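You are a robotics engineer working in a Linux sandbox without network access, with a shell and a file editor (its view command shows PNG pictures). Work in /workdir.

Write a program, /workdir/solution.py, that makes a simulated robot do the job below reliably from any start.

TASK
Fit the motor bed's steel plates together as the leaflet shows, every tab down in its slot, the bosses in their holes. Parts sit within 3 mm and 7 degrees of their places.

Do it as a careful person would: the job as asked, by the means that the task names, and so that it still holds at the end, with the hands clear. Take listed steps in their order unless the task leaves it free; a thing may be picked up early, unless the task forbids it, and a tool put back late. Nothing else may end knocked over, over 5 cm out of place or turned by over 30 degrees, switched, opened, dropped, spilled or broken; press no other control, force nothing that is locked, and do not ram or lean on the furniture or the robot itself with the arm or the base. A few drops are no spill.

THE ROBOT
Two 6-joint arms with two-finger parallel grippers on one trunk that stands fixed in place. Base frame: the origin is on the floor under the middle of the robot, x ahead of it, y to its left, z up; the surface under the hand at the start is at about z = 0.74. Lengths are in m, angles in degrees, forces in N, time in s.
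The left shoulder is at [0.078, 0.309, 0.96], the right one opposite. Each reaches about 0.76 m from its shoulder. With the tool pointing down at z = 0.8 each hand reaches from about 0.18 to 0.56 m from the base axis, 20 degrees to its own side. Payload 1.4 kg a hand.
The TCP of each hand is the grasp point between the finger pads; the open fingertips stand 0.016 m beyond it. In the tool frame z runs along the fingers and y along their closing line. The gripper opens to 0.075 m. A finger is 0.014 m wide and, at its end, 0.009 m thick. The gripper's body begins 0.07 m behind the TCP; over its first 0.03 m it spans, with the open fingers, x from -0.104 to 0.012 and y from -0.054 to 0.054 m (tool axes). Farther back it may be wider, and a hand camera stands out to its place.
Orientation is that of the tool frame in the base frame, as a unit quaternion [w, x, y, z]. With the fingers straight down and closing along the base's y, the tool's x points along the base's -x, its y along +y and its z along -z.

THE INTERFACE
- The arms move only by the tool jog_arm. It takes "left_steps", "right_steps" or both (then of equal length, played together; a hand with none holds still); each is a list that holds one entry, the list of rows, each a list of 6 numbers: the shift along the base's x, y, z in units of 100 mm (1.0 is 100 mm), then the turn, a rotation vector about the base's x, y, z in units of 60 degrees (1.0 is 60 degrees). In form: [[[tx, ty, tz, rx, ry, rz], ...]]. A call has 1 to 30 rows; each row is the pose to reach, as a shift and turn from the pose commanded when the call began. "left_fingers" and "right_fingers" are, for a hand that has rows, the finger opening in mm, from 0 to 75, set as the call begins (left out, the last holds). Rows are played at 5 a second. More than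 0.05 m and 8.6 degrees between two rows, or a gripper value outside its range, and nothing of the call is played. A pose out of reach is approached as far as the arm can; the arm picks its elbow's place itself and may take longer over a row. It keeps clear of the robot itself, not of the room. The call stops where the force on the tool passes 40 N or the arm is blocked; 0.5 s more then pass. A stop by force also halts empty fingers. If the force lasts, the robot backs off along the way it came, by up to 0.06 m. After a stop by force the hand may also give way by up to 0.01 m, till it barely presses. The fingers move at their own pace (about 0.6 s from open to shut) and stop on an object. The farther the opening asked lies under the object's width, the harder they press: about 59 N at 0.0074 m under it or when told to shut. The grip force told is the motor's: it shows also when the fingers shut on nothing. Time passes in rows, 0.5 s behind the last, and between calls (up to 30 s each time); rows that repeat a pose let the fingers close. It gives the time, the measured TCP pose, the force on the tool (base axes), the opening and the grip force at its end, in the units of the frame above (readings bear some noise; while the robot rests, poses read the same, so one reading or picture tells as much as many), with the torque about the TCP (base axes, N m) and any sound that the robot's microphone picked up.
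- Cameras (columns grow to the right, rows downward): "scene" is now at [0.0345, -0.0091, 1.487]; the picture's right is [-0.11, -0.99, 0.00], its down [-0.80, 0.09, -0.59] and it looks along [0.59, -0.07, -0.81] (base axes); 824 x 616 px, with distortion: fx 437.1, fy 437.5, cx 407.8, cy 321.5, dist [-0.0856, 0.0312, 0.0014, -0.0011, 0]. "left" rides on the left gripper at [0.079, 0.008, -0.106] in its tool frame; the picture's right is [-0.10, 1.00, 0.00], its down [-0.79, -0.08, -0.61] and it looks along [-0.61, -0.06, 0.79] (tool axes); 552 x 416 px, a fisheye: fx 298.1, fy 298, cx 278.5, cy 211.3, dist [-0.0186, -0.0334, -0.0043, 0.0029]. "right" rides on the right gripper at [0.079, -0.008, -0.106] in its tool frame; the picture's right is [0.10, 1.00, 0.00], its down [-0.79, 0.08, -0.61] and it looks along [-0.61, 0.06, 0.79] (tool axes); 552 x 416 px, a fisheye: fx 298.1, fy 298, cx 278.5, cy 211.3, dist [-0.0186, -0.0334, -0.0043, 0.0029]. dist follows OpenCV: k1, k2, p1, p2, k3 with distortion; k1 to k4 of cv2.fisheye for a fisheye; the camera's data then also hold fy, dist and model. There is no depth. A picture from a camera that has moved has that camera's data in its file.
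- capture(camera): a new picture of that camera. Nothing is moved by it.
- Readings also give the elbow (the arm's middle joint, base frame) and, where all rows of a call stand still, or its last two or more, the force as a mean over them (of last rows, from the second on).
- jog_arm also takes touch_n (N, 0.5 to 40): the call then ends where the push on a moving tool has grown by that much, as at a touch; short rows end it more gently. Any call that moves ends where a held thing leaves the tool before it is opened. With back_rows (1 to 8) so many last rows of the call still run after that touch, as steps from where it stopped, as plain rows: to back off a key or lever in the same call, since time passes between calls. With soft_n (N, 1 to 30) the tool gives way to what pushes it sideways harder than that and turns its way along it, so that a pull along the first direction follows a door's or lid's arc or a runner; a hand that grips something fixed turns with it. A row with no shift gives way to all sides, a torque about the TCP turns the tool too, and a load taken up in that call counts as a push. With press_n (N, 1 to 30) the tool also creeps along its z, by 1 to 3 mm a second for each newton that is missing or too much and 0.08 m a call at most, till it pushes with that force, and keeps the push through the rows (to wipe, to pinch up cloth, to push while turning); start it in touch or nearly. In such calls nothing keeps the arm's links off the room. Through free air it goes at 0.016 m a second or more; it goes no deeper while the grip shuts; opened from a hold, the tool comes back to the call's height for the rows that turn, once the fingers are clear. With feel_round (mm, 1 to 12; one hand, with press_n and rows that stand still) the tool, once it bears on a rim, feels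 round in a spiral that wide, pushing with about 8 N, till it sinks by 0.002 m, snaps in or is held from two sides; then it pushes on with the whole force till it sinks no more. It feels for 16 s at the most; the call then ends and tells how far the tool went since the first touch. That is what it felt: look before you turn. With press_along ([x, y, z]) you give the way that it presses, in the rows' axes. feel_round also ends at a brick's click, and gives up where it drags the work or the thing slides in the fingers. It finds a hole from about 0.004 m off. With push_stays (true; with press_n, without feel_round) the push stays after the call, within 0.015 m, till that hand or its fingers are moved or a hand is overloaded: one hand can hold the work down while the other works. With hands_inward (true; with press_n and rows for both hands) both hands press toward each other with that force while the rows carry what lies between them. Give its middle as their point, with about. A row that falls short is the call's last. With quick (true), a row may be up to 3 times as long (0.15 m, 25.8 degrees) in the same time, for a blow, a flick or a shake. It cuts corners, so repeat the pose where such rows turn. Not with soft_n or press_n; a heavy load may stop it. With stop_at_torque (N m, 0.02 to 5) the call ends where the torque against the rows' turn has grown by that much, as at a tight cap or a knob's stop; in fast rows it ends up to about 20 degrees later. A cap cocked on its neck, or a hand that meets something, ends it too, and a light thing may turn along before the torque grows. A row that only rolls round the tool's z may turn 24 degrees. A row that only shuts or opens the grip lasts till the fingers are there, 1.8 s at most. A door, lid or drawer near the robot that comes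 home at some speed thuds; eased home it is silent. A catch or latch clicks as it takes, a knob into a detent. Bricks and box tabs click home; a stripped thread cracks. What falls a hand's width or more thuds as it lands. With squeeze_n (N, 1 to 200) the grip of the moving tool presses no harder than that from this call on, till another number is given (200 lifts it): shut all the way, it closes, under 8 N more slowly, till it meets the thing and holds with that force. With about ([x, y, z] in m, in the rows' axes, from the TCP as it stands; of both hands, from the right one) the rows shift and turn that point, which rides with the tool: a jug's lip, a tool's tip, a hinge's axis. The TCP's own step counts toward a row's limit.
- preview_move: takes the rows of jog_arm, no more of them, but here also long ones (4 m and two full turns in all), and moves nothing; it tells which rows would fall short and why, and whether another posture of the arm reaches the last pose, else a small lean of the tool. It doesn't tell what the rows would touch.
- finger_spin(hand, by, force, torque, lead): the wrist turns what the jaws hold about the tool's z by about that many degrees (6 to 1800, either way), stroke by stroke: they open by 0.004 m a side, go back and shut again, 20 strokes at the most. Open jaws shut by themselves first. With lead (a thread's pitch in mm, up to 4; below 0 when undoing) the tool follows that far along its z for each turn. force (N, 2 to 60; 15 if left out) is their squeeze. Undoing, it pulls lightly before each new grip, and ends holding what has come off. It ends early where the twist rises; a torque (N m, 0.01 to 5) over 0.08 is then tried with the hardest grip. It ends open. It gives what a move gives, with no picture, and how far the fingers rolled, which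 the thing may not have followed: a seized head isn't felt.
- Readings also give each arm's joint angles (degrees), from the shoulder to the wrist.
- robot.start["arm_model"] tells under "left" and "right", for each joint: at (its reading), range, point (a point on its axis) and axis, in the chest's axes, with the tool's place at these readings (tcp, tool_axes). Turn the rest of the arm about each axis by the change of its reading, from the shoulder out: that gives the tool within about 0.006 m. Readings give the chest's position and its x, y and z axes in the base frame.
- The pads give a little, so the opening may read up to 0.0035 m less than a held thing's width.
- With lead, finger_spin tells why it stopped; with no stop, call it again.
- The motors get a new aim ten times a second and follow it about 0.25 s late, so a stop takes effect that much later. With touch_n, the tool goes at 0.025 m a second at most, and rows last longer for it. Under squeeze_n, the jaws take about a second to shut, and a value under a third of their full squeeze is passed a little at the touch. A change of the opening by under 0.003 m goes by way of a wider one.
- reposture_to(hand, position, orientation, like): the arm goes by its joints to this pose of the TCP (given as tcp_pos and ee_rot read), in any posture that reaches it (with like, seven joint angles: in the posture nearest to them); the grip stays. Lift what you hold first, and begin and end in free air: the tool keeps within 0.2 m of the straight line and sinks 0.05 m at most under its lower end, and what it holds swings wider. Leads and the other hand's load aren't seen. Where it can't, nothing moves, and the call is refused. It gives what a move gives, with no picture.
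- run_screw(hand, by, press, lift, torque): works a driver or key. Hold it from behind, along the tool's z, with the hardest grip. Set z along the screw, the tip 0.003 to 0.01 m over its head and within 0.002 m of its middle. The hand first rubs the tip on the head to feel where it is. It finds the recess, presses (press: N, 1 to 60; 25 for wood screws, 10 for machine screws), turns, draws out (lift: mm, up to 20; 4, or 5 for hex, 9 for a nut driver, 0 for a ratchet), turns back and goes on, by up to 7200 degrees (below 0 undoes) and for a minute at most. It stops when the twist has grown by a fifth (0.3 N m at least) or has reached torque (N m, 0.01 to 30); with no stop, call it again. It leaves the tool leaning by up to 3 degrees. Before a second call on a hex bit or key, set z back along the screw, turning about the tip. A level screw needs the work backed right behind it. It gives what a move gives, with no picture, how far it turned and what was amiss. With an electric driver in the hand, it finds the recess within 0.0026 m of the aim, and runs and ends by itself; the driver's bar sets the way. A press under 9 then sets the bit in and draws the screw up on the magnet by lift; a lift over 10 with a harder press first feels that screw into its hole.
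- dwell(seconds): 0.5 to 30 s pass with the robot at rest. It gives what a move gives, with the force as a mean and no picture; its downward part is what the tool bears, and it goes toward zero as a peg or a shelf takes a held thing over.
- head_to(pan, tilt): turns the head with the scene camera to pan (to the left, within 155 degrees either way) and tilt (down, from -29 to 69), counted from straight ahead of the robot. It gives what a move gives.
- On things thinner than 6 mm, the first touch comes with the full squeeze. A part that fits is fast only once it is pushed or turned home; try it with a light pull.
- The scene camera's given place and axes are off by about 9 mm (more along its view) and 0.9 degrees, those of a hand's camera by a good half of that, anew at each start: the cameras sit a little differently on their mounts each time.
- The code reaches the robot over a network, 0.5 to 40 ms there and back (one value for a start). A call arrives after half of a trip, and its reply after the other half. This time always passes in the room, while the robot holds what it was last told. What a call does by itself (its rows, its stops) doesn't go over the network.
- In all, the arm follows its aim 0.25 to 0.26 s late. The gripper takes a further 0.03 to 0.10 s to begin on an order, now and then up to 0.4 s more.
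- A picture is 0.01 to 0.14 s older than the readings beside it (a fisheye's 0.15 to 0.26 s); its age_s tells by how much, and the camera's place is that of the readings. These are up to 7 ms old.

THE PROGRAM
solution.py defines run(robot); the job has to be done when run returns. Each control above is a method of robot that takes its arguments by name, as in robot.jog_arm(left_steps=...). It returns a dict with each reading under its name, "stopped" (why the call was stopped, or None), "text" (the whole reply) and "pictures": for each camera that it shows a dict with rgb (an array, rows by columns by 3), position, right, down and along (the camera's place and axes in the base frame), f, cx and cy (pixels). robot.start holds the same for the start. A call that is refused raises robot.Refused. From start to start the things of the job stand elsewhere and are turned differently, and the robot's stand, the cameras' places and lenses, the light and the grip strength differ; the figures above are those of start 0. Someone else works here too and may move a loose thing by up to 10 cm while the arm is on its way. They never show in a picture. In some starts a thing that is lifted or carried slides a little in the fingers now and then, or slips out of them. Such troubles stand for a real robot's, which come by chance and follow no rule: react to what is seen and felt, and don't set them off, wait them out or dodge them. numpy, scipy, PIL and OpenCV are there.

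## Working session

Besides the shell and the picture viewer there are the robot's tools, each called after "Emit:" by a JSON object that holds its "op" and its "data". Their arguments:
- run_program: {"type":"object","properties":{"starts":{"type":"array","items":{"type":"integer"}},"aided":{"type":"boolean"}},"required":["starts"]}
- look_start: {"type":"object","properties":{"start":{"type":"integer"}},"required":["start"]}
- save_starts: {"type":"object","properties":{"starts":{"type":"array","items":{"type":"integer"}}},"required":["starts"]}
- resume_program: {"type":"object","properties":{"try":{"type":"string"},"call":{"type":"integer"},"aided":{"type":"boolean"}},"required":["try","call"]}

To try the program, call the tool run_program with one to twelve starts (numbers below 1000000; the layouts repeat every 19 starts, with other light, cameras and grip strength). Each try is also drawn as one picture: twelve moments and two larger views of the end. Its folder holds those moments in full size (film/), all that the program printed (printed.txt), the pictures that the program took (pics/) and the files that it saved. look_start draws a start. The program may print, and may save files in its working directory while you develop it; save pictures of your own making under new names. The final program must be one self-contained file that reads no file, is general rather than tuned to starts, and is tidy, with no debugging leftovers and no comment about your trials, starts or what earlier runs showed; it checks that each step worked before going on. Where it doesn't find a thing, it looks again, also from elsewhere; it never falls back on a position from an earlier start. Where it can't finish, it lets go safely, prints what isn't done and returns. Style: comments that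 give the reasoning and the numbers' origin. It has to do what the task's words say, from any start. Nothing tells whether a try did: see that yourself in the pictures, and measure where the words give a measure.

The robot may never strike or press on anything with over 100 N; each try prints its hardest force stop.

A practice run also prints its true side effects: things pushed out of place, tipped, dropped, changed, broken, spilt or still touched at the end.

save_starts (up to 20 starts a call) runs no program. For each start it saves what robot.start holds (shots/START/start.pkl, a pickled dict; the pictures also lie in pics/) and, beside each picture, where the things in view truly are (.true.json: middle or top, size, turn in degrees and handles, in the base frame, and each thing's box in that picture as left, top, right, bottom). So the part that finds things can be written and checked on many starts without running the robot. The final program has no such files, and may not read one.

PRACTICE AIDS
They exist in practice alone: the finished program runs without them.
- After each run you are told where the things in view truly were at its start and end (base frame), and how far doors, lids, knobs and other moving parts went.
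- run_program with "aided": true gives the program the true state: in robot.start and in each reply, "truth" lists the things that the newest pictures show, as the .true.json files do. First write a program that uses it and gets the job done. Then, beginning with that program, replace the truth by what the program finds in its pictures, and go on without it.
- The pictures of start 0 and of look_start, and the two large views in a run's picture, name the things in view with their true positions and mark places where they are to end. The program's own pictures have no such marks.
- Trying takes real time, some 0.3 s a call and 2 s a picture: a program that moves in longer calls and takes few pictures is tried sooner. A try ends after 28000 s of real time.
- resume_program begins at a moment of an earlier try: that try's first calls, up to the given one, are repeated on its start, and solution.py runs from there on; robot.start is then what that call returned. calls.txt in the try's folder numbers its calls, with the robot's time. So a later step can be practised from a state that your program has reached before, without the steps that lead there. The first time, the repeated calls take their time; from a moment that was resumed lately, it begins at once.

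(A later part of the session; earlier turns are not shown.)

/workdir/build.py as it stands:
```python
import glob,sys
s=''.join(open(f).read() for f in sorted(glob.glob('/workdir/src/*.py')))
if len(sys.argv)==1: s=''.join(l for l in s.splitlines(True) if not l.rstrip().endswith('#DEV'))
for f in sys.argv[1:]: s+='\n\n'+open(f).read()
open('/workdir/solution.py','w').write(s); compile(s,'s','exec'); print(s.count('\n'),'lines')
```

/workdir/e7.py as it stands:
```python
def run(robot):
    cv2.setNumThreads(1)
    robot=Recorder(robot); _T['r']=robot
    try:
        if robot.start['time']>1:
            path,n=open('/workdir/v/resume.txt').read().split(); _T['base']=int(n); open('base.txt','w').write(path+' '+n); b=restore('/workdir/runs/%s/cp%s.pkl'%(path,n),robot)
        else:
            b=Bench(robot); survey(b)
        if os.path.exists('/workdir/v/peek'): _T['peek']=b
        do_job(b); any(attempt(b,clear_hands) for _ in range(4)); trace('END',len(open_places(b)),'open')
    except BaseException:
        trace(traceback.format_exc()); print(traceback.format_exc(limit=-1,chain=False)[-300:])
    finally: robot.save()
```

```bash
cd /workdir && cat src/k_run.py src/j_fit.py
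```

```text
# --------------------------------------------------------------------------------------
# The job. Each step is chosen from how things stand, so that after any trouble the work simply goes on.
# --------------------------------------------------------------------------------------

def place_for(bench, thing):
    return next(place for place in open_places(bench) if place.shape is thing.shape)


def on_the_work(bench, thing):
    points = apply(inverse(bench.sole.pose), thing.probes)
    return np.any(np.all(np.abs(points[:, :2]) < SOLE.box[1, :2], 1) & (points[:, 2] > -2 * MM))


def lift_over(bench, thing, picks):
    """Lay a part where it can be taken for its place, or pass it to the other hand; whether there was a way to."""
    plan = plan_laying(bench, picks, place_for(bench, thing)) if picks else None
    passing = plan_passing(bench, picks) if picks and not plan and thing.shape in PLATES else None
    if (plan or passing) and not bench.holder(thing):
        take(bench, plan or passing[0])
    if plan:
        put_down(bench, plan.arm, plan.goal)
    elif passing:
        hand_over(bench, *passing)
    return bool(plan or passing)


def slide_over(bench, thing):
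    way = plan_drag(bench, thing, place_for(bench, thing)) if thing.shape is RAIL else None
    stroke = None if way else plan_nudge(bench, thing)
    if way:
        drag(bench, thing, *way)
    elif stroke:
        nudge(bench, thing, *stroke)
    return bool(way or stroke)


def move_over(bench, thing):
    """Bring a part to a better spot or lie; whether there was a way to."""
    thing.moves += 1
    picks = plan_picks(bench, thing, grips_for(thing.shape) + makeshift_grips(thing.shape), around(bench, thing))
    if picks and picks[0].cost + 4 * thing.balks < 12:
        return lift_over(bench, thing, picks) or slide_over(bench, thing)
    return slide_over(bench, thing) or lift_over(bench, thing, picks)


def lay_down(bench, arm):
    if arm.held.balks > 4 or not lift_over(bench, arm.held, [as_held(arm)]):
        plan = plan_parting(bench, arm)
        if plan is None:
            raise Trouble(f"there is nowhere to lay the {arm.held.shape.name}")
        put_down(bench, arm, plan.goal)


def carry_on(bench, arm):
    """With a part still in the hand: fit it if it is its turn and the grip allows, else lay it down."""
    place, thing, plan = open_places(bench)[0], arm.held, None
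    thing.balks += 1
    if thing.shape is place.shape and thing.balks < 3 and not any(on_the_work(bench, part) for part in bench.loose if part is not thing):
        plan = plan_move([as_held(arm)], place.pose, around(bench, thing), ENTRY[place.shape] + 30 * MM)
    return set_in(bench, arm, plan.goal) if plan else lay_down(bench, arm)


def look_ahead(bench):
    """The ribs will stand in the way of some parts that can be reached now; whether one such was moved."""
    for thing in bench.loose:
        if thing.shape not in PLATES and thing.moves < 6:
            plan = plan_fitting(bench, thing, place_for(bench, thing))
            if (plan is None or plan.cost > 12 + 2 * thing.moves) and move_over(bench, thing):
                return True
            thing.moves = 6
    return False


def make_room(bench, parts):
    """For parts that cannot be got at: move a neighbour, or take the last part off the work again."""
    beside = [thing for thing in bench.loose if thing not in parts and thing.moves < 9
              and any(thing.nearest(part.probes, 0.04) < (0.04 if part.shape in PLATES or thing.shape not in PLATES else 0.02) for part in parts)]
    if any(move_over(bench, thing) for thing in beside):
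        return True
    if parts[0].balks > 1 and bench.fitted and on_the_work(bench, parts[0]):
        thing = bench.fitted.pop()
        thing.home = None
        bench.loose.append(thing)
        return move_over(bench, thing)
    return False


def next_step(bench):
    for arm in bench.arms.values():
        if arm.held and not bench.missing:
            return carry_on(bench, arm)
    if bench.missing:
        return search(bench)
    place = open_places(bench)[0]
    wanted = [thing for thing in bench.loose if thing.shape is place.shape]
    if any(accept(bench, thing, place.pose) for thing in wanted):     # it slipped straight into its place
        return None
    in_the_way = sorted((thing for thing in bench.loose if on_the_work(bench, thing)), key=lambda thing: -thing.middle[2])
    if len(in_the_way) > 1 or (in_the_way and in_the_way[0] not in wanted):
        wanted = in_the_way
    elif not bench.fitted and look_ahead(bench):
        return None
    else:
        wanted = in_the_way or wanted
        plan = cheapest(plan_fitting(bench, thing, place) for thing in wanted)
        if plan and plan.cost + 4 * plan.thing.balks > 20 and plan.thing.moves < 9 and move_over(bench, plan.thing):
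            return None
        if plan:
            take(bench, plan)
            return set_in(bench, plan.arm, plan.goal)
    if not any(move_over(bench, thing) for thing in wanted) and not make_room(bench, wanted):
        wanted[0].balks += 1
        raise Lost(wanted[0], "cannot be taken as it lies")
    return None


def attempt(bench, step):
    """Do one step from clear air; whether it went without trouble."""
    try:
        for arm in bench.arms.values():
            back_off(bench, arm)
        step(bench)
    except Trouble as trouble:
        note(trouble)
        trace('TROUBLE', trouble)  #DEV
        if isinstance(trouble, Lost) and not bench.holder(trouble.thing):
            lose(bench, trouble.thing)
        return False
    return True


def do_job(bench):
    steps, fewest = 0, len(open_places(bench))
    while open_places(bench) and steps < 70:          # steps since the work last got further; a trouble counts as four
        checkpoint(bench)  #DEV
        steps += 1 if attempt(bench, next_step) else 4
        if len(open_places(bench)) < fewest:
            steps, fewest = 0, len(open_places(bench))


def clear_hands(bench):
    for arm in bench.arms.values():
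        if arm.held:
            arm.held.balks += 3
            lay_down(bench, arm)
    for arm in bench.arms.values():
        bench.park(arm)


def run(robot):
    cv2.setNumThreads(1)
    bench = Bench(robot)
    surveyed = any(attempt(bench, survey) for _ in range(3))
    if surveyed:
        do_job(bench)
    any(attempt(bench, clear_hands) for _ in range(4))
    left = [place.shape.name for place in open_places(bench)] if surveyed else ["all parts"]
    note("Not fitted: " + ", ".join(left) if left else "All 14 parts are in their places.")


# --------------------------------------------------------------------------------------
# Putting a held part into its place.
# --------------------------------------------------------------------------------------

def watch(bench, arm, poses):
    """Bring the other hand's camera to where it sees most of the held part, which is to go through these poses.

    Returns the camera to watch with, which is the head's if the hand finds no place.
    """
    watcher = bench.arms[other(arm.hand)]
    worker = [arm.things(arm.rough_angles(place @ inverse(arm.grip))) for place in poses]
    parts = [Thing(arm.held.shape, place) for place in poses]
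    others = [thing for thing in bench.things if thing is not arm.held]
    obstacles = Obstacles(others + parts, bench.wall, arm=sum(worker, []))
    view, side = copy.copy(watcher.newest_view), 1 if watcher.hand == "right" else -1
    view.blockers, rated = worker[0], []
    for yaw, pitch, aside in itertools.product(range(-30, 151, 20), (-10, -30, -50), (-30, 0, 30)):
        for distance in (0.2, 0.25, 0.3, 0.36):
            tool = viewpoint(watcher.hand, parts[0].middle - [0, 0, 0.01], side * yaw, pitch, distance, aside=aside)
            angles = watcher.rough_angles(tool)
            if leeway(angles) > 6 and bench.clearance(watcher, angles, obstacles, WIDE) > 22 * MM:
                view.pose = tool @ watcher.calibration.mount
                edges = Edges(view, parts[:1], others)
                # Edges that run along the part say nothing of where it is lengthwise.
                rated.append((len(edges) * np.sum(np.abs(edges.tangents @ poses[0][:3, 0]) < 0.8), tool))
                break
    for score, tool in sorted(rated, key=lambda entry: -entry[0])[:8]:
        goal = watcher.angles_for(tool)
        if bench.route(watcher, goal, WIDE):
            trace('watch', np.sqrt(score))  #DEV
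            try:
                bench.travel(watcher, goal, fingers=WIDE)
                return watcher.hand
            except Trouble as trouble:
                note(trouble)
    bench.park(watcher)
    return "scene"


def measure_held(bench, arm, watcher, doubt):
    """Where the part sits in the hand, from the hand's own camera, which sees it edge on, and the watching one."""
    thing, views = arm.held, [bench.look(camera) for camera in (arm.hand, watcher)]
    if not any(view.anchored for view in views):
        raise Lost(bench.sole)
    tool, before = arm.tool, thing.pose
    result = refit(views, thing, bench.things, spreads((doubt / MM, 0.5, doubt / MM), (0, doubt / MM, 0.4)), tool)
    if result.support < 0.6:      # it may have slid or swung between the pads
        slid, middle = Thing(thing.shape, before), apply(tool, 10 * MM * EZ)
        swings = [about(middle, turn(tool[:3, 1], a)) for a in range(-32, 33, 4)]
        wide = refit(views, slid, [t for t in bench.things if t is not thing], spreads((10, 0.7, 10), (0.7, 12, 0.7)), tool,
                     swings, grid(1.5 * MM, 21 * MM, 0, 21 * MM) @ tool[:3, :3].T)
        trace('slid?', result.support, result.evidence, wide.six * UNITS, wide.support, wide.evidence)  #DEV
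        if wide.evidence > 1.15 * result.evidence:
            thing.pose, result = slid.pose, wide
    trace('held', [int(v.anchored) for v in views], result.six * UNITS, result.support, result.count, 'drift', arm.drift * UNITS)  #DEV
    if doubt > MM or result.support < 0.6: show('held', views, [thing, bench.sole] + bench.fitted, bench.things, (before, tool))  #DEV
    if result.support < 0.3:
        raise Trouble(f"the {thing.shape.name} is not to be seen in the hand")
    arm.grip = inverse(tool) @ thing.pose


def hover(bench, arm, watcher, place):
    """Hold the part still at this pose, as the cameras see it."""
    for _ in range(3):
        arm.steady(place @ inverse(arm.grip), 0.7 * MM)
        measure_held(bench, arm, watcher, MM)
        miss = np.linalg.norm(arm.held.probes - apply(place, arm.held.shape.probes), axis=1).max()
        trace('  hover', offset(arm, place) * UNITS, miss / MM)  #DEV
        if miss < 2.5 * MM:
            break
    if miss > 1.0 * MM:
        arm.steady(place @ inverse(arm.grip), 0.7 * MM)


def offset(arm, goal):
    """Of the held part from its goal, in the goal's axes, by the joints' readings."""
    return to_six(inverse(goal) @ arm.tool @ arm.grip)


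def press(arm, goal, poses, forces, shake=None):
    """Lead the part through poses and push with forces (N), both in the goal's frame, one of each a row."""
    back, foot = inverse(arm.grip), apply(arm.grip, EZ * arm.held.shape.box[0, 2])
    arm.follow([arm.angles_for(goal @ place @ back) for place in poses], [(goal[:3, :3] @ force, foot) for force in forces],
               shake=None if shake is None else [shake] * (len(poses) - 1) + [0])
    trace('  press', np.array(forces[-1]), '->', offset(arm, goal) * UNITS)  #DEV
    peek(arm, goal)  #DEV


def ramp(start, end, count):
    return [np.array(start) + (np.array(end) - np.array(start)) * (i + 1) / count for i in range(count)]


def catch_slot(bench, arm, watcher, goal):
    """Get tabs or a spigot into their openings, which have 0.4 mm to spare a side and no lead-in.

    The part leans, so that one edge of its foot is lowest. That edge lands inside the opening, short of the far wall,
    and is dragged against the wall; there the rest of the foot has room and drops in.
    """
    shape = arm.held.shape
    inward = (SHOULDER[arm.hand] - goal[:3, 3]) @ goal[:3, :3] * [1, 1, 0]
    inward = unit(inward) if shape is BOSS else np.sign(inward) * EY
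    half, lean = (6, 9) if shape is BOSS else (2.5, 6)
    corner = inward * half * MM + EZ * shape.box[0, 2]
    tilt = pose(axes=rotation(cross(EZ, inward) * lean * DEG))

    def at(short, height):
        foot = corner + inward * (0.4 * MM - short) + EZ * (height + ENTRY[shape])
        return pose(foot) @ tilt @ pose(-corner)
    hover(bench, arm, watcher, goal @ at(1.6 * MM, 3 * MM))
    down, pull, caught = -3.5 * EZ, 3.5 * inward, ENTRY[shape] - 3 * MM
    press(arm, goal, [at(1.6 * MM, z) for z in ramp(3 * MM, 0, 3)] + [at(1.6 * MM, 0)] * 4, [0 * EZ] * 3 + ramp(0 * EZ, down, 4))
    if offset(arm, goal)[2] > caught:
        press(arm, goal, [at(short, -0.5 * MM) for short in ramp(1.6 * MM, 0, 8)], ramp(down, down + pull, 8))
    for size in (0, 2.5, 4):
        if offset(arm, goal)[2] < caught:
            return True
        # The pull fades, or the wall's friction would hold the foot up.
        forces = [1.8 * down + pull * (1 - row / 15) + cross(EZ, inward) * size * np.sin(row * np.pi / 4) for row in range(16)]
        press(arm, goal, [at(0, -MM)] * 16, forces, shake=1.6)
    return offset(arm, goal)[2] < caught


def way_down(shape, height):
    """A rail comes down with one end lower, so that it meets its four tabs one after the other."""
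    return shift(z=height) @ turn(EY, np.clip(height / (75 * MM) / DEG, 0, 3) * (shape is RAIL))


def work_down(arm, goal):
    """Lower the part. Where it catches, push and waggle it, each time a little more; whether it got down."""
    shape, stalls = arm.held.shape, 0
    while stalls < 5:
        start = offset(arm, goal)
        height = start[2]
        if stalls == 0:
            end = to_six(way_down(shape, max(height - 16 * MM, 0)))
            poses = [from_six(six) for six in ramp(start * [0, 0, 1, 1, 1, 0], end, 8)]
            press(arm, goal, poses + poses[-1:] * 2, [-4 * EZ * (height < 20 * MM)] * 10)
        else:
            phases = np.arange(24) * np.pi / 6
            size = (stalls - 1) / 3
            press(arm, goal, [way_down(shape, height - 2 * MM) @ turn(EZ, 2.0 * size * np.sin(1.5 * a)) for a in phases],
                  [np.array([3.5 * size * np.sin(a), 4 * size * np.sin(2 * a), -6]) for a in phases], shake=1.6)
        now = offset(arm, goal)[2]
        if now < 0.7 * MM:
            return True
        stalls = 0 if height - now > (11 * MM if stalls == 0 else 2.5 * MM) else stalls + 1
    return False


def resting_on(bench, shape, home):
    """A rail's or boss's pose on the parts that carry it, as these truly sit."""
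    carriers, spots = {RAIL: ((MIDDLE_RIB, END_RIB), [(x, 0, 0) for x in both_ways(25, 75)]),
                       BOSS: ((RAIL,), [(0, 0, -10)])}.get(shape, ((), []))
    shifts = []
    for spot in apply(home, np.array(spots).reshape(-1, 3) * MM):
        under = min((thing for thing in bench.fitted if thing.shape in carriers),
                    key=lambda thing: thing.nearest(spot[None], 0.05))
        shifts.append(apply(under.pose @ inverse(under.home), spot) - spot)
    return pose(np.mean(shifts, 0) * [1, 1, 0.5]) @ home if shifts else home


def misfit(thing, home):
    """How far a part stands above its place at the worst point, and how far its middle is to the side."""
    if thing.shape is BOSS:
        home = home @ turn(EZ, heading(home[:3, :3].T @ thing.pose[:3, 0]))
    else:
        home = min((home @ half for half in HALF_TURNS), key=lambda place: np.abs(place - thing.pose).sum())
    miss = thing.probes - apply(home, thing.shape.probes)
    return miss[:, 2].max(), np.linalg.norm(miss[:, :2].mean(0)), home


def accept(bench, thing, home):
    """Count a part as fitted if it is within the task's 3 mm; one that stands on its tabs is over 6 mm too high."""
    tidy_pose(thing)
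    high, aside, home = misfit(thing, home)
    if max(high, aside) < 3 * MM:
        thing.home = home
        bench.loose.remove(thing)
        bench.fitted.append(thing)
    return thing.home is not None


def check_fitted(bench, views, things):
    """Parts have some play in their places, and are nudged by those that come after them."""
    for thing in things:
        spread = spreads((0.7, 0.7, 2), (2, 2, 0) if thing.shape is BOSS else (2, 1, 0.7))
        start = to_six(inverse(thing.home) @ thing.pose)
        result = fit(views, [Thing(thing.shape, thing.home)], thing.home, spread,
                     [other for other in bench.things if other is not thing], start=start)
        if result.count > 40 and result.support > 0.4:
            thing.pose = result.motion @ thing.home
        trace('   ', thing.shape.name, result.six * UNITS, result.support, result.count, 'misfit', np.array(misfit(thing, thing.home)[:2]) / MM)  #DEV


def set_in(bench, arm, home):
    thing, goal = arm.held, resting_on(bench, arm.held.shape, home)
    entry = ENTRY[thing.shape]
    high = goal @ shift(z=entry + 30 * MM)
    bench.travel(arm, arm.angles_for(high @ inverse(arm.grip)))
    thing.likely = [goal @ shift(z=z) for z in (0, entry)] + thing.likely
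    watcher = watch(bench, arm, [goal @ shift(z=entry + 15 * MM), goal, goal @ shift(z=entry + 50 * MM)])
    for attempt in range(3):
        measure_held(bench, arm, watcher, 2.5 * MM)
        trace('  high', offset(arm, goal) * UNITS, 'goal', to_six(inverse(home) @ goal)[:3] / MM)  #DEV
        if not plan_move([as_held(arm)], home, around(bench, thing), entry + 20 * MM):
            raise Trouble(f"the {thing.shape.name} has slid too far in the fingers")
        if thing.shape in (LONG_RIB, EYE, BOSS):
            caught = catch_slot(bench, arm, watcher, goal)
        else:                     # notches have lead-ins, and the rail's slots more room
            hover(bench, arm, watcher, goal @ way_down(thing.shape, entry + (7 if thing.shape is RAIL else 4) * MM))
            caught = True
        if caught and work_down(arm, goal):
            break
        trace('  stuck')  #DEV
        arm.follow([arm.angles] * 2)
        arm.glide(shift(z=entry + 18 * MM - offset(arm, goal)[2]) @ arm.tool, 3 * MM)
    else:
        raise Trouble(f"the {thing.shape.name} does not go in")
    arm.glide(above(let_go(arm), 45 * MM), 6 * MM)
    thing.pose = goal
    views = [bench.look(camera) for camera in (arm.hand, watcher)]
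    result = refit(views, thing, bench.things, spreads((1, 1, 3), (3, 2, 1)), goal)
    trace('FITTED', thing.shape.name, result.six * UNITS, result.support, result.count)  #DEV
    show('fitted', views, [thing], bench.things)  #DEV
    if result.support < 0.42:
        raise Lost(thing)
    if not accept(bench, thing, home):
        raise Trouble(f"the {thing.shape.name} is not right down")
    check_fitted(bench, views, bench.fitted)
```

```bash
cd /workdir && cat src/i_handle.py src/ii_drag.py
```

```text
# --------------------------------------------------------------------------------------
# Taking parts up and putting them down.
# --------------------------------------------------------------------------------------

def check_on(bench, arm, thing, search=12 * MM, turns=(0,)):
    """Find a resting part again with this hand's camera; how far it was from where it was believed to be."""
    before, view = thing.probes, bench.look(arm.hand)
    good = find_near(bench, [view], thing, search, turns).good
    if not good or len(turns) > 1: show('check', [view], [thing], bench.things)  #DEV
    if not good:
        raise Lost(thing)
    return np.linalg.norm(thing.probes - before, axis=1).max()


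def holds(arm, width):
    """The pads give, so the opening reads up to 3.5 mm too small; on a 5 mm plate it reads about 4.3 mm."""
    return max(2 * MM, width - 4.5 * MM) < arm.opening < width + 2 * MM


def close_on(bench, plan):
    """Look at the part from just above, come down and shut the fingers on it."""
    arm, grip, thing = plan.arm, plan.grip, plan.thing
    trace('TAKE', thing.shape.name, arm.hand, plan.cost, grip.width / MM, to_six(inverse(pose(axes=DOWN)) @ grip.tool) * UNITS)  #DEV
    thing.pose = plan.start
    thing.balks += 1
    bench.travel(arm, arm.angles_for(above(thing.pose @ grip.tool, ABOVE)), fingers=grip.width + plan.spare)
    if check_on(bench, arm, thing) > 10 * MM and not bench.holder(thing):
        thing.balks -= 1
        raise Trouble(f"the {thing.shape.name} is not quite where it was")
    thing.tried.append((arm.hand, grip.tool))
    target = thing.pose @ grip.tool
    arm.glide(above(target, ABOVE - 12 * MM), 6 * MM)
    arm.learn_lag(0.5)
    arm.glide(target, 8 * MM)
    # The pads centre the part; it can be off only along them.
    slip = to_six(inverse(arm.tool) @ target) * [1, 0, 1, 0, 1, 0]
    trace('miss', difference(arm.tool, target) * UNITS)  #DEV
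    arm.follow([arm.goal] * 3, fingers=0)
    trace('width', arm.opening / MM)  #DEV
    if not holds(arm, grip.width):
        arm.follow([arm.goal] * 3, fingers=grip.width + plan.spare)
        raise Lost(thing, "did not come between the fingers as it should")
    arm.held, arm.grip, thing.balks = thing, from_six(slip) @ inverse(grip.tool), 0
    return target


def take(bench, plan):
    bench.park(bench.arms[other(plan.arm.hand)])
    target = close_on(bench, plan)
    plan.thing.likely = [plan.thing.pose]
    plan.arm.glide(above(target, lift_height(plan.thing.shape)), 6 * MM)


def let_go(arm):
    """Take the strain out of the arm first, or it would spring against the part as the fingers open. The tool's pose."""
    here = arm.angles
    arm.follow([here] * 6, bear=0, shake=[1.4, 1.4, 1.2, 1, 0, 0])
    thing, arm.held = arm.held, None
    thing.pose, thing.balks = arm.tool @ arm.grip, 0
    arm.follow([here] * 3, fingers=min(arm.opening + 11 * MM, WIDE), shake=[0] * 3)
    trace('let go, spring', difference(arm.tool, arm.tool_at(here)) * UNITS)  #DEV
    return arm.tool_at(here)


def hand_over(bench, offer, plan):
    giver, taker, thing = offer.arm, plan.arm, offer.thing
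    trace('PASS', thing.shape.name, offer.goal[:3, 3], offer.goal[2, :3])  #DEV
    bench.park(taker)
    tool = offer.goal @ inverse(giver.grip)
    bench.travel(giver, giver.angles_for(tool))
    giver.steady(tool, 2 * MM)
    close_on(bench, plan)
    taker.follow([taker.goal] * 2)        # it takes up the weight
    giver.glide(let_go(giver) @ shift(z=-ABOVE), 6 * MM)
    taker.check_hold()
    bench.park(giver)


def put_down(bench, arm, goal):
    thing, tool = arm.held, goal @ inverse(arm.grip)
    trace('PUT', thing.shape.name, goal[:3, 3], goal[2, :3])  #DEV
    bench.travel(arm, arm.angles_for(above(tool, ABOVE)))
    thing.likely.insert(0, goal)
    if thing.shape in PLATES:     # the grooves are 8 mm wide
        arm.steady(above(tool, 24 * MM), MM)
    else:
        arm.glide(above(tool, 8 * MM), 8 * MM)
        arm.learn_lag(0.5)
    arm.glide(above(tool, -5 * MM), 2 * MM)
    arm.glide(above(let_go(arm), ABOVE), 6 * MM)
    thing.pose = pose([*thing.pose[:2, 3], goal[2, 3]], goal[:3, :3])
    check_on(bench, arm, thing)


def back_off(bench, arm):
    """After a stop, straight up into free air."""
    if not arm.aim_known:
        arm.renew_aim()
    for _ in range(2):
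        if bench.clearance(arm, arm.angles, bench.obstacles(arm)) < 10 * MM and arm.tool[2, 3] < TALLEST + 0.08:
            arm.glide(above(arm.tool, 40 * MM), 5 * MM)


# --------------------------------------------------------------------------------------
# Far out the fingers can only point away from the shoulder, so a rail that lies crosswise there cannot be
# gripped; nor can one that leans on something. It is drawn into the open with the shut fingertips in its end slot.
# --------------------------------------------------------------------------------------

SLOT = 75 * MM                    # from the rail's middle
TRAIL = 0.15                      # the rail follows like a trailer with its axle about this far behind the fingertips
STRIDE = 15 * MM


class Pointer:
    """Poses of a hand with its lowest fingertip on a point. The hand is spun, to keep its camera off the bench.

    Spun by 90 degrees and wide open, the lower finger is almost as low as the gripper's body, and reaches farthest.
    """

    def __init__(self, arm, spin, obstacles, near):
        self.arm, self.spin, self.obstacles, self.known = arm, spin, obstacles, {}
        self.opening, flattest = (WIDE, -84) if abs(spin) == 90 else (0, -66)
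        self.corner = np.array([0 if self.opening else 7 * MM, -np.sign(spin) * (9 * MM + self.opening / 2), 16 * MM])
        self.reaches, self.pitches, pitch = [], [], -15
        for reach in np.arange(0.3, 0.8, 0.003):      # as steep as the reach allows
            point = np.r_[SHOULDER[arm.hand][:2] + reach * unit((near - SHOULDER[arm.hand])[:2]), near[2]]
            room = np.interp(reach, (0.66, 0.76 if self.opening else 0.73), (12, 0.5))
            while pitch > flattest and leeway(arm.rough_angles(self.tool(point, pitch))) < room:
                pitch -= 1
            if pitch > flattest:
                self.reaches.append(reach)
                self.pitches.append(pitch)

    def tool(self, point, pitch=None):
        way = (point - SHOULDER[self.arm.hand])[:2]
        pitch = np.interp(np.linalg.norm(way), self.reaches, self.pitches) if pitch is None else pitch
        axes = tool_axes(heading(way), pitch) @ rotation(EZ * self.spin * DEG)
        return pose(point - axes @ self.corner, axes)

    def fits(self, point):
        reach, tool = np.linalg.norm((point - SHOULDER[self.arm.hand])[:2]), self.tool(point) if self.reaches else None
        return (tool is not None and self.reaches[0] < reach < self.reaches[-1]
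                and self.obstacles.clearance(hand_things(tool, self.opening), 4 * MM) >= 4 * MM)

    def can(self, spot):
        """Whether the hand has room with its tip on a rail there, to the nearest centimetre."""
        key = (round(spot[0], 2), round(spot[1], 2))
            self.known[key] = self.fits(np.r_[key, TABLE + 7 * MM])


def floor_plan(bench, without):
    """A function that tells how far spots on the bench are from anything that stands on it."""
    cell, (corner, far) = 2 * MM, bench.region
    taken = np.ones(np.ceil((far - corner) / cell).astype(int), np.uint8)
    taken[round((bench.edge - corner[0]) / cell):-2, 2:-2] = 0
    for thing in bench.things:
        for prism in thing.shape.prisms if thing is not without else ():
            corners = np.array([(*point, z) for point in prism.loops[0] for z in (prism.low, prism.high)]) @ prism.axes
            cv2.fillConvexPoly(taken, cv2.convexHull(np.rint((apply(thing.pose, corners)[:, 1::-1] - corner[::-1]) / cell).astype(np.int32)), 1)
    room = cell * (cv2.distanceTransform(1 - taken, cv2.DIST_L2, 5) - cv2.distanceTransform(taken, cv2.DIST_L2, 5))

    def look_up(spots):
        at = np.clip(np.rint((spots - corner) / cell).astype(int), 0, np.array(room.shape) - 1)
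        return room[at[..., 0], at[..., 1]]
    return look_up


def trailing(state):
    """The rail's pose from the slot's place and the rail's direction."""
    return shift(*(state[:2] + SLOT * state[2:]), TABLE + 3.5 * MM) @ turn(EZ, heading(state[2:]))


def drag_path(bench, rail, place, pointer, start, room, longest):
    """The shortest way for the slot, stride by stride, to where the rail can be taken for its place."""
    strides = STRIDE * np.array([(np.cos(a), np.sin(a)) for a in np.arange(16) * np.pi / 8])
    stations = np.linspace(SLOT - 84 * MM, SLOT + 84 * MM, 17)[:, None]

    def crowding(states):         # the rail is 17 mm to each side, and is to pass things by 6 mm
        return np.maximum(23 * MM - room(states[:, None, :2] + stations * states[:, None, 2:]), 0).sum(1)
    paths, costs, seen = start[None, None], np.zeros(1), set()
    least = crowding(paths[:, -1])
    for _ in range(longest):
        last = np.repeat(paths[:, -1], len(strides), 0)
        parent, moves = np.repeat(np.arange(len(paths)), len(strides)), np.tile(strides, (len(paths), 1))
        states = np.c_[last[:, :2] + moves, unit(TRAIL * last[:, 2:] - moves)]
        crowd = crowding(states)
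        bend = np.linalg.norm(moves - (paths[:, -1, :2] - paths[:, -2, :2])[parent], axis=1) if paths.shape[1] > 1 else 0
        total = costs[parent] + crowd + bend ** 2 / STRIDE
        # It is pulled or swung but not pushed, and never gets more crowded than it has been.
        fine = (crowd < 1.1 * least[parent] + 3 * MM) & (np.sum(moves * last[:, 2:], 1) < 0.25 * STRIDE) & (room(states[:, :2]) > 4 * MM)
        cells, kept = np.rint(states / [0.012, 0.012, 0.12, 0.12]).astype(int).tolist(), []
        for i in np.flatnonzero(fine)[np.argsort(total[fine])]:
            if tuple(cells[i]) not in seen and pointer.can(states[i]):
                seen.add(tuple(cells[i]))
                kept.append(i)
        if not kept:
            return None
        paths = np.concatenate([paths[parent[kept]], states[kept, None]], 1)
        costs, least, states = total[kept], np.minimum(least[parent], crowd)[kept], states[kept]
        # The hands reach 0.49 m when pointing down, and up to 0.19 m more along the rail when it points their way.
        middles = states[:, :2] + SLOT * states[:, 2:]
        ways = [middles - shoulder[:2] for shoulder in SHOULDER.values()]
        spare = np.max([0.47 + 0.17 * np.abs(np.sum(unit(way) * states[:, 2:], 1)) - np.linalg.norm(way, axis=1) for way in ways], 0)
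        ready = np.flatnonzero((spare > 0) & (crowd[kept] == 0) & (room(middles) > 38 * MM))
        if len(ready):
            best = ready[np.argmin(costs[ready] - np.minimum(spare[ready], 0.03))]
            plan = plan_fitting(bench, rail, place, trailing(states[best]))
            if plan and plan.cost < 14:
                return paths[best]
    return None


def plan_drag(bench, rail, place):
    """The hand and the way for its tip; None if there is none."""
    room, obstacles, best = floor_plan(bench, rail), around(bench, rail), None
    for arm, spin in itertools.product(bench.arms.values(), both_ways(45)):
        pointer = Pointer(arm, spin, obstacles, np.r_[rail.middle[:2], TABLE + 7 * MM])
        for end in (1, -1):
            along = end * unit(rail.pose[:2, 0])
            start = np.r_[rail.pose[:2, 3] - SLOT * along, along]
            if room(start[:2]) > 4 * MM and pointer.can(start):
                path = drag_path(bench, rail, place, pointer, start, room, len(best[1]) - 2 if best else 50)
                best = best if path is None else (pointer, path)
    return best


def draw_along(pointer, points, force):
    """Come down on the first point, bear on it with this force and go through the others."""
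    arm, start = pointer.arm, pointer.tool(points[0])
    arm.glide(shift(z=12 * MM) @ start, 6 * MM)
    arm.learn_lag(0.5)
    arm.glide(shift(z=3 * MM) @ start, 3 * MM)
    trace('  over', difference(arm.tool, start) * UNITS)  #DEV
    fine = [points[0]] * 4 + [a + (b - a) * t for a, b in zip(points, points[1:]) for t in (0.5, 1)] + [points[-1]] * 2
    # The soft arm would trail behind, so it leans the way that it goes with about what the friction takes.
    pushes = [-EZ * force * min(1, (i + 1) / 4) + 0.4 * force * unit(b - a) for i, (a, b) in enumerate(zip(fine[:1] + fine, fine))]
    arm.follow([arm.angles_for(pointer.tool(point)) for point in fine], [(push, pointer.corner) for push in pushes])
    reached = apply(arm.tool, pointer.corner)
    trace('  drawn', (points[-1] - points[0]) / MM, 'miss', (reached - points[-1]) / MM, np.array(arm.link.reading[arm.hand + '_ft_force']))  #DEV
    arm.follow([arm.angles] * 2)
    arm.glide(shift(z=45 * MM) @ arm.tool, 6 * MM)
    return reached


def point_at(bench, pointer, thing, point):
    """Bring the fingertip over a point of a part and look at the part; the point, as it is then seen to lie."""
    arm, local = pointer.arm, apply(inverse(thing.pose), point)
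    bench.park(bench.arms[other(arm.hand)])
    bench.travel(arm, arm.angles_for(shift(z=45 * MM) @ pointer.tool(point)), fingers=pointer.opening)
    if check_on(bench, arm, thing) > 15 * MM:
        raise Trouble(f"the {thing.shape.name} is not quite where it was")
    thing.likely = [thing.pose]
    return apply(thing.pose, local)


def drag(bench, rail, pointer, path):
    """One stroke of up to 15 cm; then the rail is looked at again."""
    path = path[:11]
    trace('DRAG', pointer.arm.hand, pointer.spin, path[0] * 1000, path[-1] * 1000)  #DEV
    slot = np.array([-SLOT * np.sign(rail.pose[:2, 0] @ path[0, 2:]), 0, 0])
    start = point_at(bench, pointer, rail, apply(rail.pose, slot) + 3.5 * MM * EZ)
    reached = draw_along(pointer, [start] + [np.r_[state[:2], TABLE + 7 * MM] for state in path[1:]], 8)
    rail.pose = trailing(np.r_[reached[:2], path[-1, 2:]])
    check_on(bench, pointer.arm, rail, 30 * MM, range(-24, 25, 4))


def plan_nudge(bench, thing):
    """A short, straight stroke with a fingertip on top of a part, after which it can be gripped: pointer, start, step."""
    shape, obstacles, best = thing.shape, around(bench, thing), (10.0, None)
    if shape is not BOSS and abs(thing.pose[2, 2 if shape is RAIL else 1]) < 0.7:
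        return None               # too steep to bear on
    top = np.r_[thing.pose[:2, 3], thing.probes[:, 2].max()] if shape is BOSS else thing.middle + 3 * MM * EZ
    pointers = [Pointer(arm, spin, obstacles, top) for spin in both_ways(45, 90) for arm in bench.arms.values()]
    for way in (np.array([np.cos(a), np.sin(a), 0]) for a in np.arange(12) * np.pi / 6):
        # A standing boss is held by its far rim, or it would tip at once.
        start = top - way * 6 * MM * (shape is BOSS and not lying(thing))
        able = pointers
        for length in np.arange(0, 11) * 10 * MM:
            there = Thing(shape, pose(way * length) @ thing.pose)
            able = [pointer for pointer in able if pointer.fits(start + way * length)]
            if not able or length and (there.overlaps(obstacles.things) or there.probes[:, 0].min() < min(bench.edge, thing.probes[:, 0].min())):
                break
            if round(length / MM) in (50, 100) and 20 * length < best[0]:
                picks = plan_picks(bench, there, grips_for(shape) + makeshift_grips(shape), obstacles)
                if picks and picks[0].cost + 20 * length < best[0]:
                    best = (picks[0].cost + 20 * length, (able[0], start, way * length))
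    return best[1]


def nudge(bench, thing, pointer, start, step):
    trace('NUDGE', thing.shape.name, pointer.arm.hand, pointer.spin, start, step)  #DEV
    start = point_at(bench, pointer, thing, start)
    reached = draw_along(pointer, [start + step * share for share in np.linspace(0, 1, 9)], 5 if thing.shape is BOSS else 10)
    thing.pose, thing.balks = shift(*(reached - start)[:2]) @ thing.pose, 0
    check_on(bench, pointer.arm, thing, 30 * MM, (0,) if thing.shape is BOSS else range(-24, 25, 4))
```

```bash
cd /workdir && cat src/h_plan.py
```

```text
# --------------------------------------------------------------------------------------
# Choosing a hand and a grip that serve both where a part lies and where it is to go.
# --------------------------------------------------------------------------------------

ABOVE = 55 * MM                   # picks and places begin and end this far above
HALF_TURNS = [np.eye(4), turn(EZ, 180)]
# How high above its place a part first meets what it goes into.
ENTRY = {LONG_RIB: 7.4 * MM, MIDDLE_RIB: 56 * MM, END_RIB: 56 * MM, EYE: 7.4 * MM, RAIL: 6.5 * MM, BOSS: 6.5 * MM}


def places(sole):
    """The leaflet's steps 2 to 7: each part's shape and its pose, from the slots in the sole plate."""
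    def at(shape, x, y, z=0.0, yaw=0.0):
        return Thing(shape, sole.pose @ shift(x * MM, y * MM, z * MM) @ turn(EZ, yaw))
    far = np.sign(sole.pose[0, 0])    # the far ones come first, so that the arms need not reach over the near ones
    return ([at(LONG_RIB, x * far, 0, yaw=90) for x in (28, -28)]
            + [at(MIDDLE_RIB, 0, y * far) for y in both_ways(25)]
            + [at(END_RIB, 0, y * far) for y in both_ways(75)]
            + [at(EYE, 0, y * far) for y in both_ways(125)]
            + [at(RAIL, x * far, 0, 59.5, 90) for x in (46, -46)]
            + [at(BOSS, x * far, y, 71) for x in (46, -46) for y in both_ways(50)])


def open_places(bench):
    return [place for place in places(bench.sole)
            if not any(thing.shape is place.shape and np.linalg.norm(thing.middle - place.middle) < 8 * MM for thing in bench.fitted)]


class Grip:
    """The tool's pose in a part's frame, the part's width between the pads, and how little such a grip is liked."""

    def __init__(self, tool, width, cost=0.0):
        self.tool, self.width, self.cost = tool, width, cost


def tips_at(x, z, pitch):
    """The tool's pose with the middle of the pads' ends over x and their lowest corner at z (mm)."""
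    axes = tool_axes(0, pitch)
    corners = np.array([(-7, 0, 16), (7, 0, 16)]) @ axes.T
    return pose((np.array([x, 0, z - corners[:, 2].min()]) - [1, 1, 0] * (axes @ [0, 0, 10])) * MM, axes)


def pads_at(x, z, pitch, beyond=6):
    """The tool's pose with the fingertips reaching `beyond` the point (x, z), all in mm."""
    return pose(np.array([x, 0, z]) * MM, tool_axes(0, pitch)) @ shift(z=(beyond - 16) * MM)


def edge_grips(shape):
    """Across a plate that has fallen flat, from either face: over an eye's width, or over a rib's height."""
    if shape is EYE:
        spans = [(shift(z=z * MM) @ turn(EZ, 90) @ turn(EY, 90), 48, abs(z - 20) / 4) for z in (20, 14, 26)]
    else:
        spans = [(shift(x * MM, 0, (low + high) / 2 * MM) @ turn(EX, 90), high - low, (x / 40) ** 2)
                 for half, low, high in {LONG_RIB: ((0, 0, 56), (45, -7.4, 56), (55, -7.4, 56)),
                                         MIDDLE_RIB: ((0, 0, 56), (46, 0, 62.5)),
                                         END_RIB: ((0, 0, 56), (41, 0, 62.5), (52, -7.4, 62.5))}[shape]
                 for x in {half, -half}]
    return [Grip(frame @ flip @ tips_at(0, -2.2, pitch), width * MM, 3 + cost + (pitch / 50) ** 2)
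            for frame, width, cost in spans for flip in HALF_TURNS for pitch in (-50, -40, -30, -15, 0, 15)]


def grips_for(shape):
    """Grips with the pads flat on the part, which leave it free to go into its place."""
    if shape is EYE:
        return [Grip(tips_at(0, 33, pitch), 5 * MM, (pitch / 50) ** 2) for pitch in range(-60, 21, 10)] + edge_grips(EYE)
    if shape in PLATES:           # over its middle, so that its weight does not twist it out of the pads
        return [Grip(tips_at(x, z, pitch), 5 * MM, (x / 20) ** 2 + (pitch / 50) ** 2 + (z - 29) / 8)
                for pitch in range(-60, 21, 10) for z in (29, 37) for x in (0, -6, -12, -16, 8, -50, 50)]
    if shape is RAIL:             # the tips end level with its underside, which is to lie on the ribs
        return [Grip(tips_at(x, -3, pitch), 34 * MM, (x / 12) ** 2 + (pitch / 35) ** 2)
                for pitch in range(-50, 21, 10) for x in [0] + both_ways(10, 20)]
    return [Grip(tips_at(x, z, pitch), 21.6 * MM, (pitch / 45) ** 2 + (z + 5.5) / 3 + abs(x) / 2)
            for pitch in (0, -15, -30, -40, -50, -56, -62, -67, -72, 20, 33, 38) for z in (-5.5, -1)
            for x in ((0, 3 * np.sign(pitch)) if abs(pitch) > 40 else (0,))]


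def side_grips(shape):
    """On the faces of a plate that has fallen aslant, from any side of its outline."""
    grips, pads = [], grid(3 * MM, 6 * MM, 0, 6 * MM) + [0, 0, 10 * MM]
    for pitch, aside, depth in itertools.product(range(-170, 181, 20), (0, -25, 25), (24, 14)):
        axes = tool_axes(0, pitch)
        line = shape.middle + (axes[:, 0] * aside + np.arange(-110, 111)[:, None] * axes[:, 2]) * MM
        tool = pose(line[np.argmax(shape.distance(line) < 0)] + (depth - 16) * MM * axes[:, 2], axes)
        if np.mean(shape.distance(apply(tool, pads)) < 0) > 0.7 and Obstacles([Thing(shape, np.eye(4))], floor=-1).clearance(
                hand_things(tool, WIDE)[2:]) > 5 * MM:
            grips.append(Grip(tool, 5 * MM, 3 + (np.linalg.norm(tool[:3, 3] - shape.middle) / 0.03) ** 2 + (24 - depth) / 8))
    return grips


@functools.lru_cache(maxsize=None)
def makeshift_grips(shape):
    """Grips that are good enough to bring a part to where it can be taken properly."""
    if shape is RAIL:
        return [Grip(tips_at(x, -3, pitch), 34 * MM, (x / 30) ** 2 + (pitch / 35) ** 2)
                for pitch in range(-50, 21, 10) for x in both_ways(35, 50)]
    if shape is BOSS:             # from any side of one that lies or stands on its head, by its ends, and at arm's length
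        ends = pose((0, 0, -3.25 * MM), np.array([EZ, EX, EY]))
        return ([Grip(pads_at(0, 0, pitch), 21.6 * MM, 1) for pitch in both_ways(75, 90, 105, 120, 135, 150) + [180]]
                + [Grip(ends @ flip @ pads_at(0, 0, pitch, beyond), 22.5 * MM, 6 - beyond / 2 + (pitch / 45) ** 2)
                   for flip in HALF_TURNS for pitch in range(-45, 31, 15) for beyond in (6, 1)]
                + [Grip(pads_at(0, z, pitch, 2.5), 21.6 * MM, 4 + z / 2 + (pitch / 45) ** 2)
                   for pitch in range(-44, -70, -3) for z in (0, 4)])
    return side_grips(shape) + ([] if shape is EYE else edge_grips(shape))


def look_alikes(shape, place):
    """The poses in which a part looks the same, and the pads can still be level."""
    round_about = shape is BOSS and not lying(Thing(shape, place))
    return place @ np.array([turn(EZ, yaw) for yaw in range(0, 360, 15 if round_about else 180)])


def tidy_pose(thing):
    """Of the poses that look the same, the one that the grips are made for."""
    if thing.shape is RAIL and thing.pose[2, 2] < 0:
        thing.pose = thing.pose @ turn(EX, 180)
    if thing.shape is BOSS and thing.home is None:        # with its y level
        thing.pose = thing.pose @ turn(EZ, heading(thing.pose[2, :2]))


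def upward(tool):
    """The way up on which the pads stay in their planes."""
    return unit(EZ - tool[..., 2, 1:2] * tool[..., :3, 1])


def above(tool, by):
    raised = tool.copy()
    raised[..., :3, 3] += upward(tool) * by
    return raised


def strain(room):
    """The cost of working so many degrees from a joint's limit."""
    return (np.maximum(0, 25 - room) / 12) ** 2 - room / 1000


def best_end(arm, poses, grip, opening, obstacles, rise, limit=np.inf):
    """Of the part's poses, the one at which the arm stays farthest from its limits and from other things, and the cost."""
    tools = poses @ grip.tool
    if tools[:, 2, 2].min() > -0.25:
        return np.inf, None
    tools = np.array([above(tools, z) for z in (3 * MM, rise / 2, rise)])        # the tips may just touch below
    room = np.minimum(leeway(arm.rough_angles(tools[0])), leeway(arm.rough_angles(tools[2])))
    costs, best = np.where((room > 1) & (tools[0, :, 2, 2] < -0.25), strain(room), np.inf), None
    for i in np.argsort(costs):
        if not costs[i] < limit - 0.1:
            break
        gap = 10 * MM
        if tools[0, i, 0, 3] < 0.42:      # near the robot; when the hand presses, its command lies some 12 mm lower
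            gap = min(gap, *(own_gap(arm.hand, arm.rough_angles(tool)) - 2 * MM
                             for tool in (shift(z=-15 * MM) @ tools[0, i], tools[1, i], tools[2, i])))
        for tool in tools[:, i]:
            gap = obstacles.clearance(hand_things(tool, opening), gap) if gap > 1.5 * MM else gap
        cost = costs[i] + ((10 - gap / MM) / 5) ** 2
        if gap > 1.5 * MM and cost < limit:
            limit, best = cost, poses[i]
    return (np.inf, None) if best is None else (limit, best)


class Plan:
    """The arm takes the part, posed as `start`, with the fingers `spare` wider than it, and sets it down at `goal`."""

    def __init__(self, cost, arm, grip, thing, start, spare, goal=None):
        self.cost, self.arm, self.grip, self.thing, self.start, self.spare, self.goal = cost, arm, grip, thing, start, spare, goal


def as_held(arm):
    """A plan that begins with the part in the hand."""
    return Plan(0.0, arm, Grip(inverse(arm.grip), arm.opening), arm.held, None, 0.0)


def cheapest(plans):
    return min((plan for plan in plans if plan), key=lambda plan: plan.cost, default=None)


def around(bench, part, at_its_turn=False):
    """What is in the way of handling this part, now or once the parts that come before it are in their places."""
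    earlier = PARTS[:PARTS.index(part.shape)] if at_its_turn else ()
    things = [thing for thing in bench.things if thing is not part and (thing.shape not in earlier or thing in bench.fitted)]
    return Obstacles(things + [place for place in open_places(bench) if place.shape in earlier], bench.wall)


def lift_height(shape):
    return max(ABOVE, ENTRY[shape] + 12 * MM)


def plan_picks(bench, thing, grips, obstacles):
    """The ways to take hold of the part, best first."""
    tidy_pose(thing)
    plans, starts = [], look_alikes(thing.shape, thing.pose)

    @functools.lru_cache(maxsize=None)
    def pinned(*way):             # whether something lies on it, when it is lifted this way
        return any(Thing(thing.shape, pose(np.array(way) * z * MM) @ thing.pose).overlaps(obstacles.things) for z in (5, 10, 15, 25))
    for grip, arm in itertools.product(sorted(grips, key=lambda grip: grip.cost), bench.arms.values()):
        worst = min([plan.cost for plan in plans], default=np.inf) + (3 if len(starts) > 2 else 10)
        for spare, more in ((16 * MM, 0), (8 * MM, 1.5)) if grip.cost < worst else ():
            spare = min(spare, WIDE - grip.width)
            cost, start = best_end(arm, starts, grip, grip.width + spare, obstacles, lift_height(thing.shape), worst - grip.cost)
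            if start is not None and not pinned(*np.round(upward(start @ grip.tool), 2)):
                # What has been tried on this part, and did not end well, is tried again only for want of better.
                more += 2 * sum(hand == arm.hand and np.allclose(tool, grip.tool) for hand, tool in thing.tried)
                plans.append(Plan(grip.cost + cost + more, arm, grip, thing, start, spare))
                break
    return sorted(plans, key=lambda plan: plan.cost)


def plan_move(picks, goal, obstacles, rise=ABOVE):
    """The best of the picks for bringing the part to this pose; None if none will do."""
    best = None
    for pick in picks:
        limit = (best.cost if best else np.inf) - pick.cost
        if limit > 0.2:
            opening = min(pick.grip.width + 10 * MM, WIDE)
            cost, end = best_end(pick.arm, look_alikes(pick.thing.shape, goal), pick.grip, opening, obstacles, rise, limit)
            if end is not None:
                best = Plan(pick.cost + cost, pick.arm, pick.grip, pick.thing, pick.start, pick.spare, end)
    return best


def plan_fitting(bench, part, place, lying_at=None):
    """The best way to take the part, at its turn, from where it lies or would lie straight into its place."""
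    obstacles = around(bench, part, True)
    picks = plan_picks(bench, part if lying_at is None else Thing(part.shape, lying_at), grips_for(part.shape), obstacles)
    return plan_move(picks, place.pose, obstacles, ENTRY[part.shape] + 32 * MM)


def open_spots(bench):
    """Spots on the bench with the way to them from the nearer shoulder, the handiest first."""
    spots = grid(0.03, 0.21, 0.57) + [bench.edge + 0.2, 0]
    ways = [spot - SHOULDER[HANDS[int(spot[1] < 0)]][:2] for spot in spots]
    return sorted(((abs(np.linalg.norm(way) - 0.4) + 0.2 * abs(spot[1]), *spot, heading(way)) for spot, way in zip(spots, ways)))


def with_room(bench, thing, poses, room):
    """Those of the poses at which the part has this much room about it."""
    obstacles = Obstacles([other for other in bench.things if other is not thing], bench.wall - 0.05, floor=0)
    for place in poses:
        there = Thing(thing.shape, place)
        if there.probes[:, 0].min() > bench.edge and obstacles.clearance([there], room) >= room:
            yield place


def free_spots(bench, thing):
    """For each way that the part may rest, the poses where there is room for it and the fingers, the handiest first."""
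    shape = thing.shape
    if shape in PLATES:
        grooves = [stand.pose @ standing(shape, *spot.pose[:2, 3] / MM).pose
                   for stand in bench.fixtures for spot in STANDS.get(stand.shape, [])]
        parts = Obstacles([other for other in bench.things if other.shape in PARTS and other is not thing])
        return [(place for place in grooves if parts.clearance([Thing(shape, place)]) > 6 * MM)]

    def spots(pitch, swings):
        rated = sorted((cost + abs(swing) / 1500, x, y, yaw + swing) for cost, x, y, yaw in open_spots(bench) for swing in swings)
        return with_room(bench, thing, (shift(x, y) @ resting(shape, 0, pitch, 0, [yaw])[0] for _, x, y, yaw in rated), 26 * MM)
    return [spots(0, (0, -30, 30, -60, 60, 90))] if shape is RAIL else [spots(0, [0]), spots(-90, range(-150, 181, 30))]


def plan_laying(bench, picks, place):
    """The best of the picks for laying the part where it can be taken for its place; failing that, anywhere."""
    thing, fallback = picks[0].thing, None
    obstacles = around(bench, thing)
    for spots in free_spots(bench, thing):
        tries = 0
        for spot in itertools.islice(spots, 40 if thing.shape is BOSS else 100):
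            plan = plan_move(picks, spot, obstacles)
            if plan and plan.cost < picks[0].cost + 12:
                onward = plan_fitting(bench, thing, place, plan.goal)
                if onward and onward.cost < 12:
                    return plan
                fallback, tries = fallback or plan, tries + 1
                if tries == (30 if lying(Thing(thing.shape, spot)) else 8):
                    break
    return fallback


def plan_parting(bench, arm):
    """The last resort for a held part: anywhere in the open, just as it hangs in the hand."""
    def lowered(x, y, axes):
        tool = pose((x, y, 0), axes)
        lowest = min(thing.probes[:, 2].min() for thing in hand_things(tool, WIDE) + [Thing(arm.held.shape, tool @ arm.grip)])
        return shift(z=TABLE + 3 * MM - lowest) @ tool @ arm.grip
    for room in (50 * MM, 20 * MM):
        poses = (lowered(x, y, tool_axes(yaw, pitch)) for _, x, y, yaw in open_spots(bench) for pitch in (0, -25))
        plans = (plan_move([as_held(arm)], place, around(bench, arm.held)) for place in with_room(bench, arm.held, poses, room))
        plan = next(filter(None, plans), None)
        if plan:
            return plan
    return None


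@functools.lru_cache(maxsize=None)
def meeting_poses(arm):
    """Poses of the tool over the middle of the bench, leaning to one side and well within the arm's range, and their costs."""
    options = np.array(list(itertools.product((0.33, 0.41), (-0.09, 0, 0.09), (0.88, 0.93), range(-150, 151, 15),
                                              range(-45, 31, 15), both_ways(30, 45, 60))))
    tools = np.array([pose(option[:3], tool_axes(*option[3:])) for option in options])
    room = np.minimum(*(leeway(arm.rough_angles(tools @ shift(z=back))) for back in (0, -ABOVE)))
    good = (room > 10) & (tools[:, 2, 2] < -0.35)
    return tools[good], (strain(room) + 20 * (options[:, 2] - 0.88) + (options[:, 5] / 60) ** 2)[good]


def plan_passing(bench, picks):
    """The best of the picks for holding a plate out to the other hand, and how that hand takes it by its faces."""
    thing = picks[0].thing
    others = [other for other in bench.things if other is not thing]
    faces = sorted((grip for grip in grips_for(thing.shape) if grip.width < 6 * MM), key=lambda grip: grip.cost)
    for pick in picks[:12]:
        giver, taker, wide = pick.arm, bench.arms[other(pick.arm.hand)], min(pick.grip.width + 12 * MM, WIDE)
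        first = Obstacles([], floor=-1, arm=hand_things(pick.grip.tool, wide))
        seconds = [(grip, flip) for grip in faces for flip in HALF_TURNS
                   if first.clearance(hand_things(flip @ grip.tool, 21 * MM), 3 * MM) >= 3 * MM]
        rated, (tools, costs) = [], meeting_poses(giver)
        for grip, flip in seconds[:24]:
            poses = tools @ (inverse(pick.grip.tool) @ flip)
            room = leeway(taker.rough_angles(poses @ grip.tool))
            total = np.where((room > 10) & ((poses @ grip.tool)[:, 2, 2] < -0.5), costs + grip.cost + strain(room), np.inf)
            rated += [(total[i], tools[i], grip, poses[i]) for i in np.argsort(total)[:10] if total[i] < np.inf]
        for cost, tool, grip, place in sorted(rated, key=lambda entry: entry[0])[:60]:
            angles = giver.rough_angles(tool)
            obstacles = Obstacles(others, bench.wall, arm=giver.things(angles, wide))
            approach = [taker.rough_angles(above(place @ grip.tool, z)) for z in (0, ABOVE / 2, ABOVE)]
            if (Obstacles(others).clearance([Thing(thing.shape, place)]) > 15 * MM
                    and bench.clearance(giver, angles, Obstacles(others), wide) > 15 * MM
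                    and all(leeway(at) > 5 and bench.clearance(taker, at, obstacles, 21 * MM) > 2 * MM for at in approach)):
                offer = Plan(pick.cost, giver, pick.grip, thing, pick.start, pick.spare, tool @ inverse(pick.grip.tool))
                return offer, Plan(cost, taker, grip, thing, place, 16 * MM)
    return None
```

```bash
cd /workdir && ls v | head -50 | tr '\n' ' '; cat v/limit; ls v/stop v/peek 2>&1; python3 build.py rec.py e7.py; df -h . | tail -1; free -m
```

```text
a.png a7.png a9.png all0.pkl all0b.pkl all1.pkl all10.pkl all10b.pkl all11.pkl all11b.pkl all12.pkl all12b.pkl all13.pkl all13b.pkl all14.pkl all14b.pkl all15.pkl all15b.pkl all16.pkl all16b.pkl all17.pkl all17b.pkl all18.pkl all18b.pkl all1b.pkl all2.pkl all2b.pkl all3.pkl all3b.pkl all4.pkl all4b.pkl all5.pkl all5b.pkl all6.pkl all6b.pkl all7.pkl all7b.pkl all8.pkl all8b.pkl all9.pkl all9b.pkl b.png cal0.pkl cal1.pkl cal10.pkl cal11.pkl cal12.pkl cal13.pkl cal14.pkl cal15.pkl 3300
ls: cannot access 'v/stop': No such file or directory
ls: cannot access 'v/peek': No such file or directory
2746 lines
/dev/vda        252G  3.2G   78G   4% /
               total        used        free      shared  buff/cache   available
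Mem:            3987         283        3800          13          55        3703
Swap:              0           0           0
```

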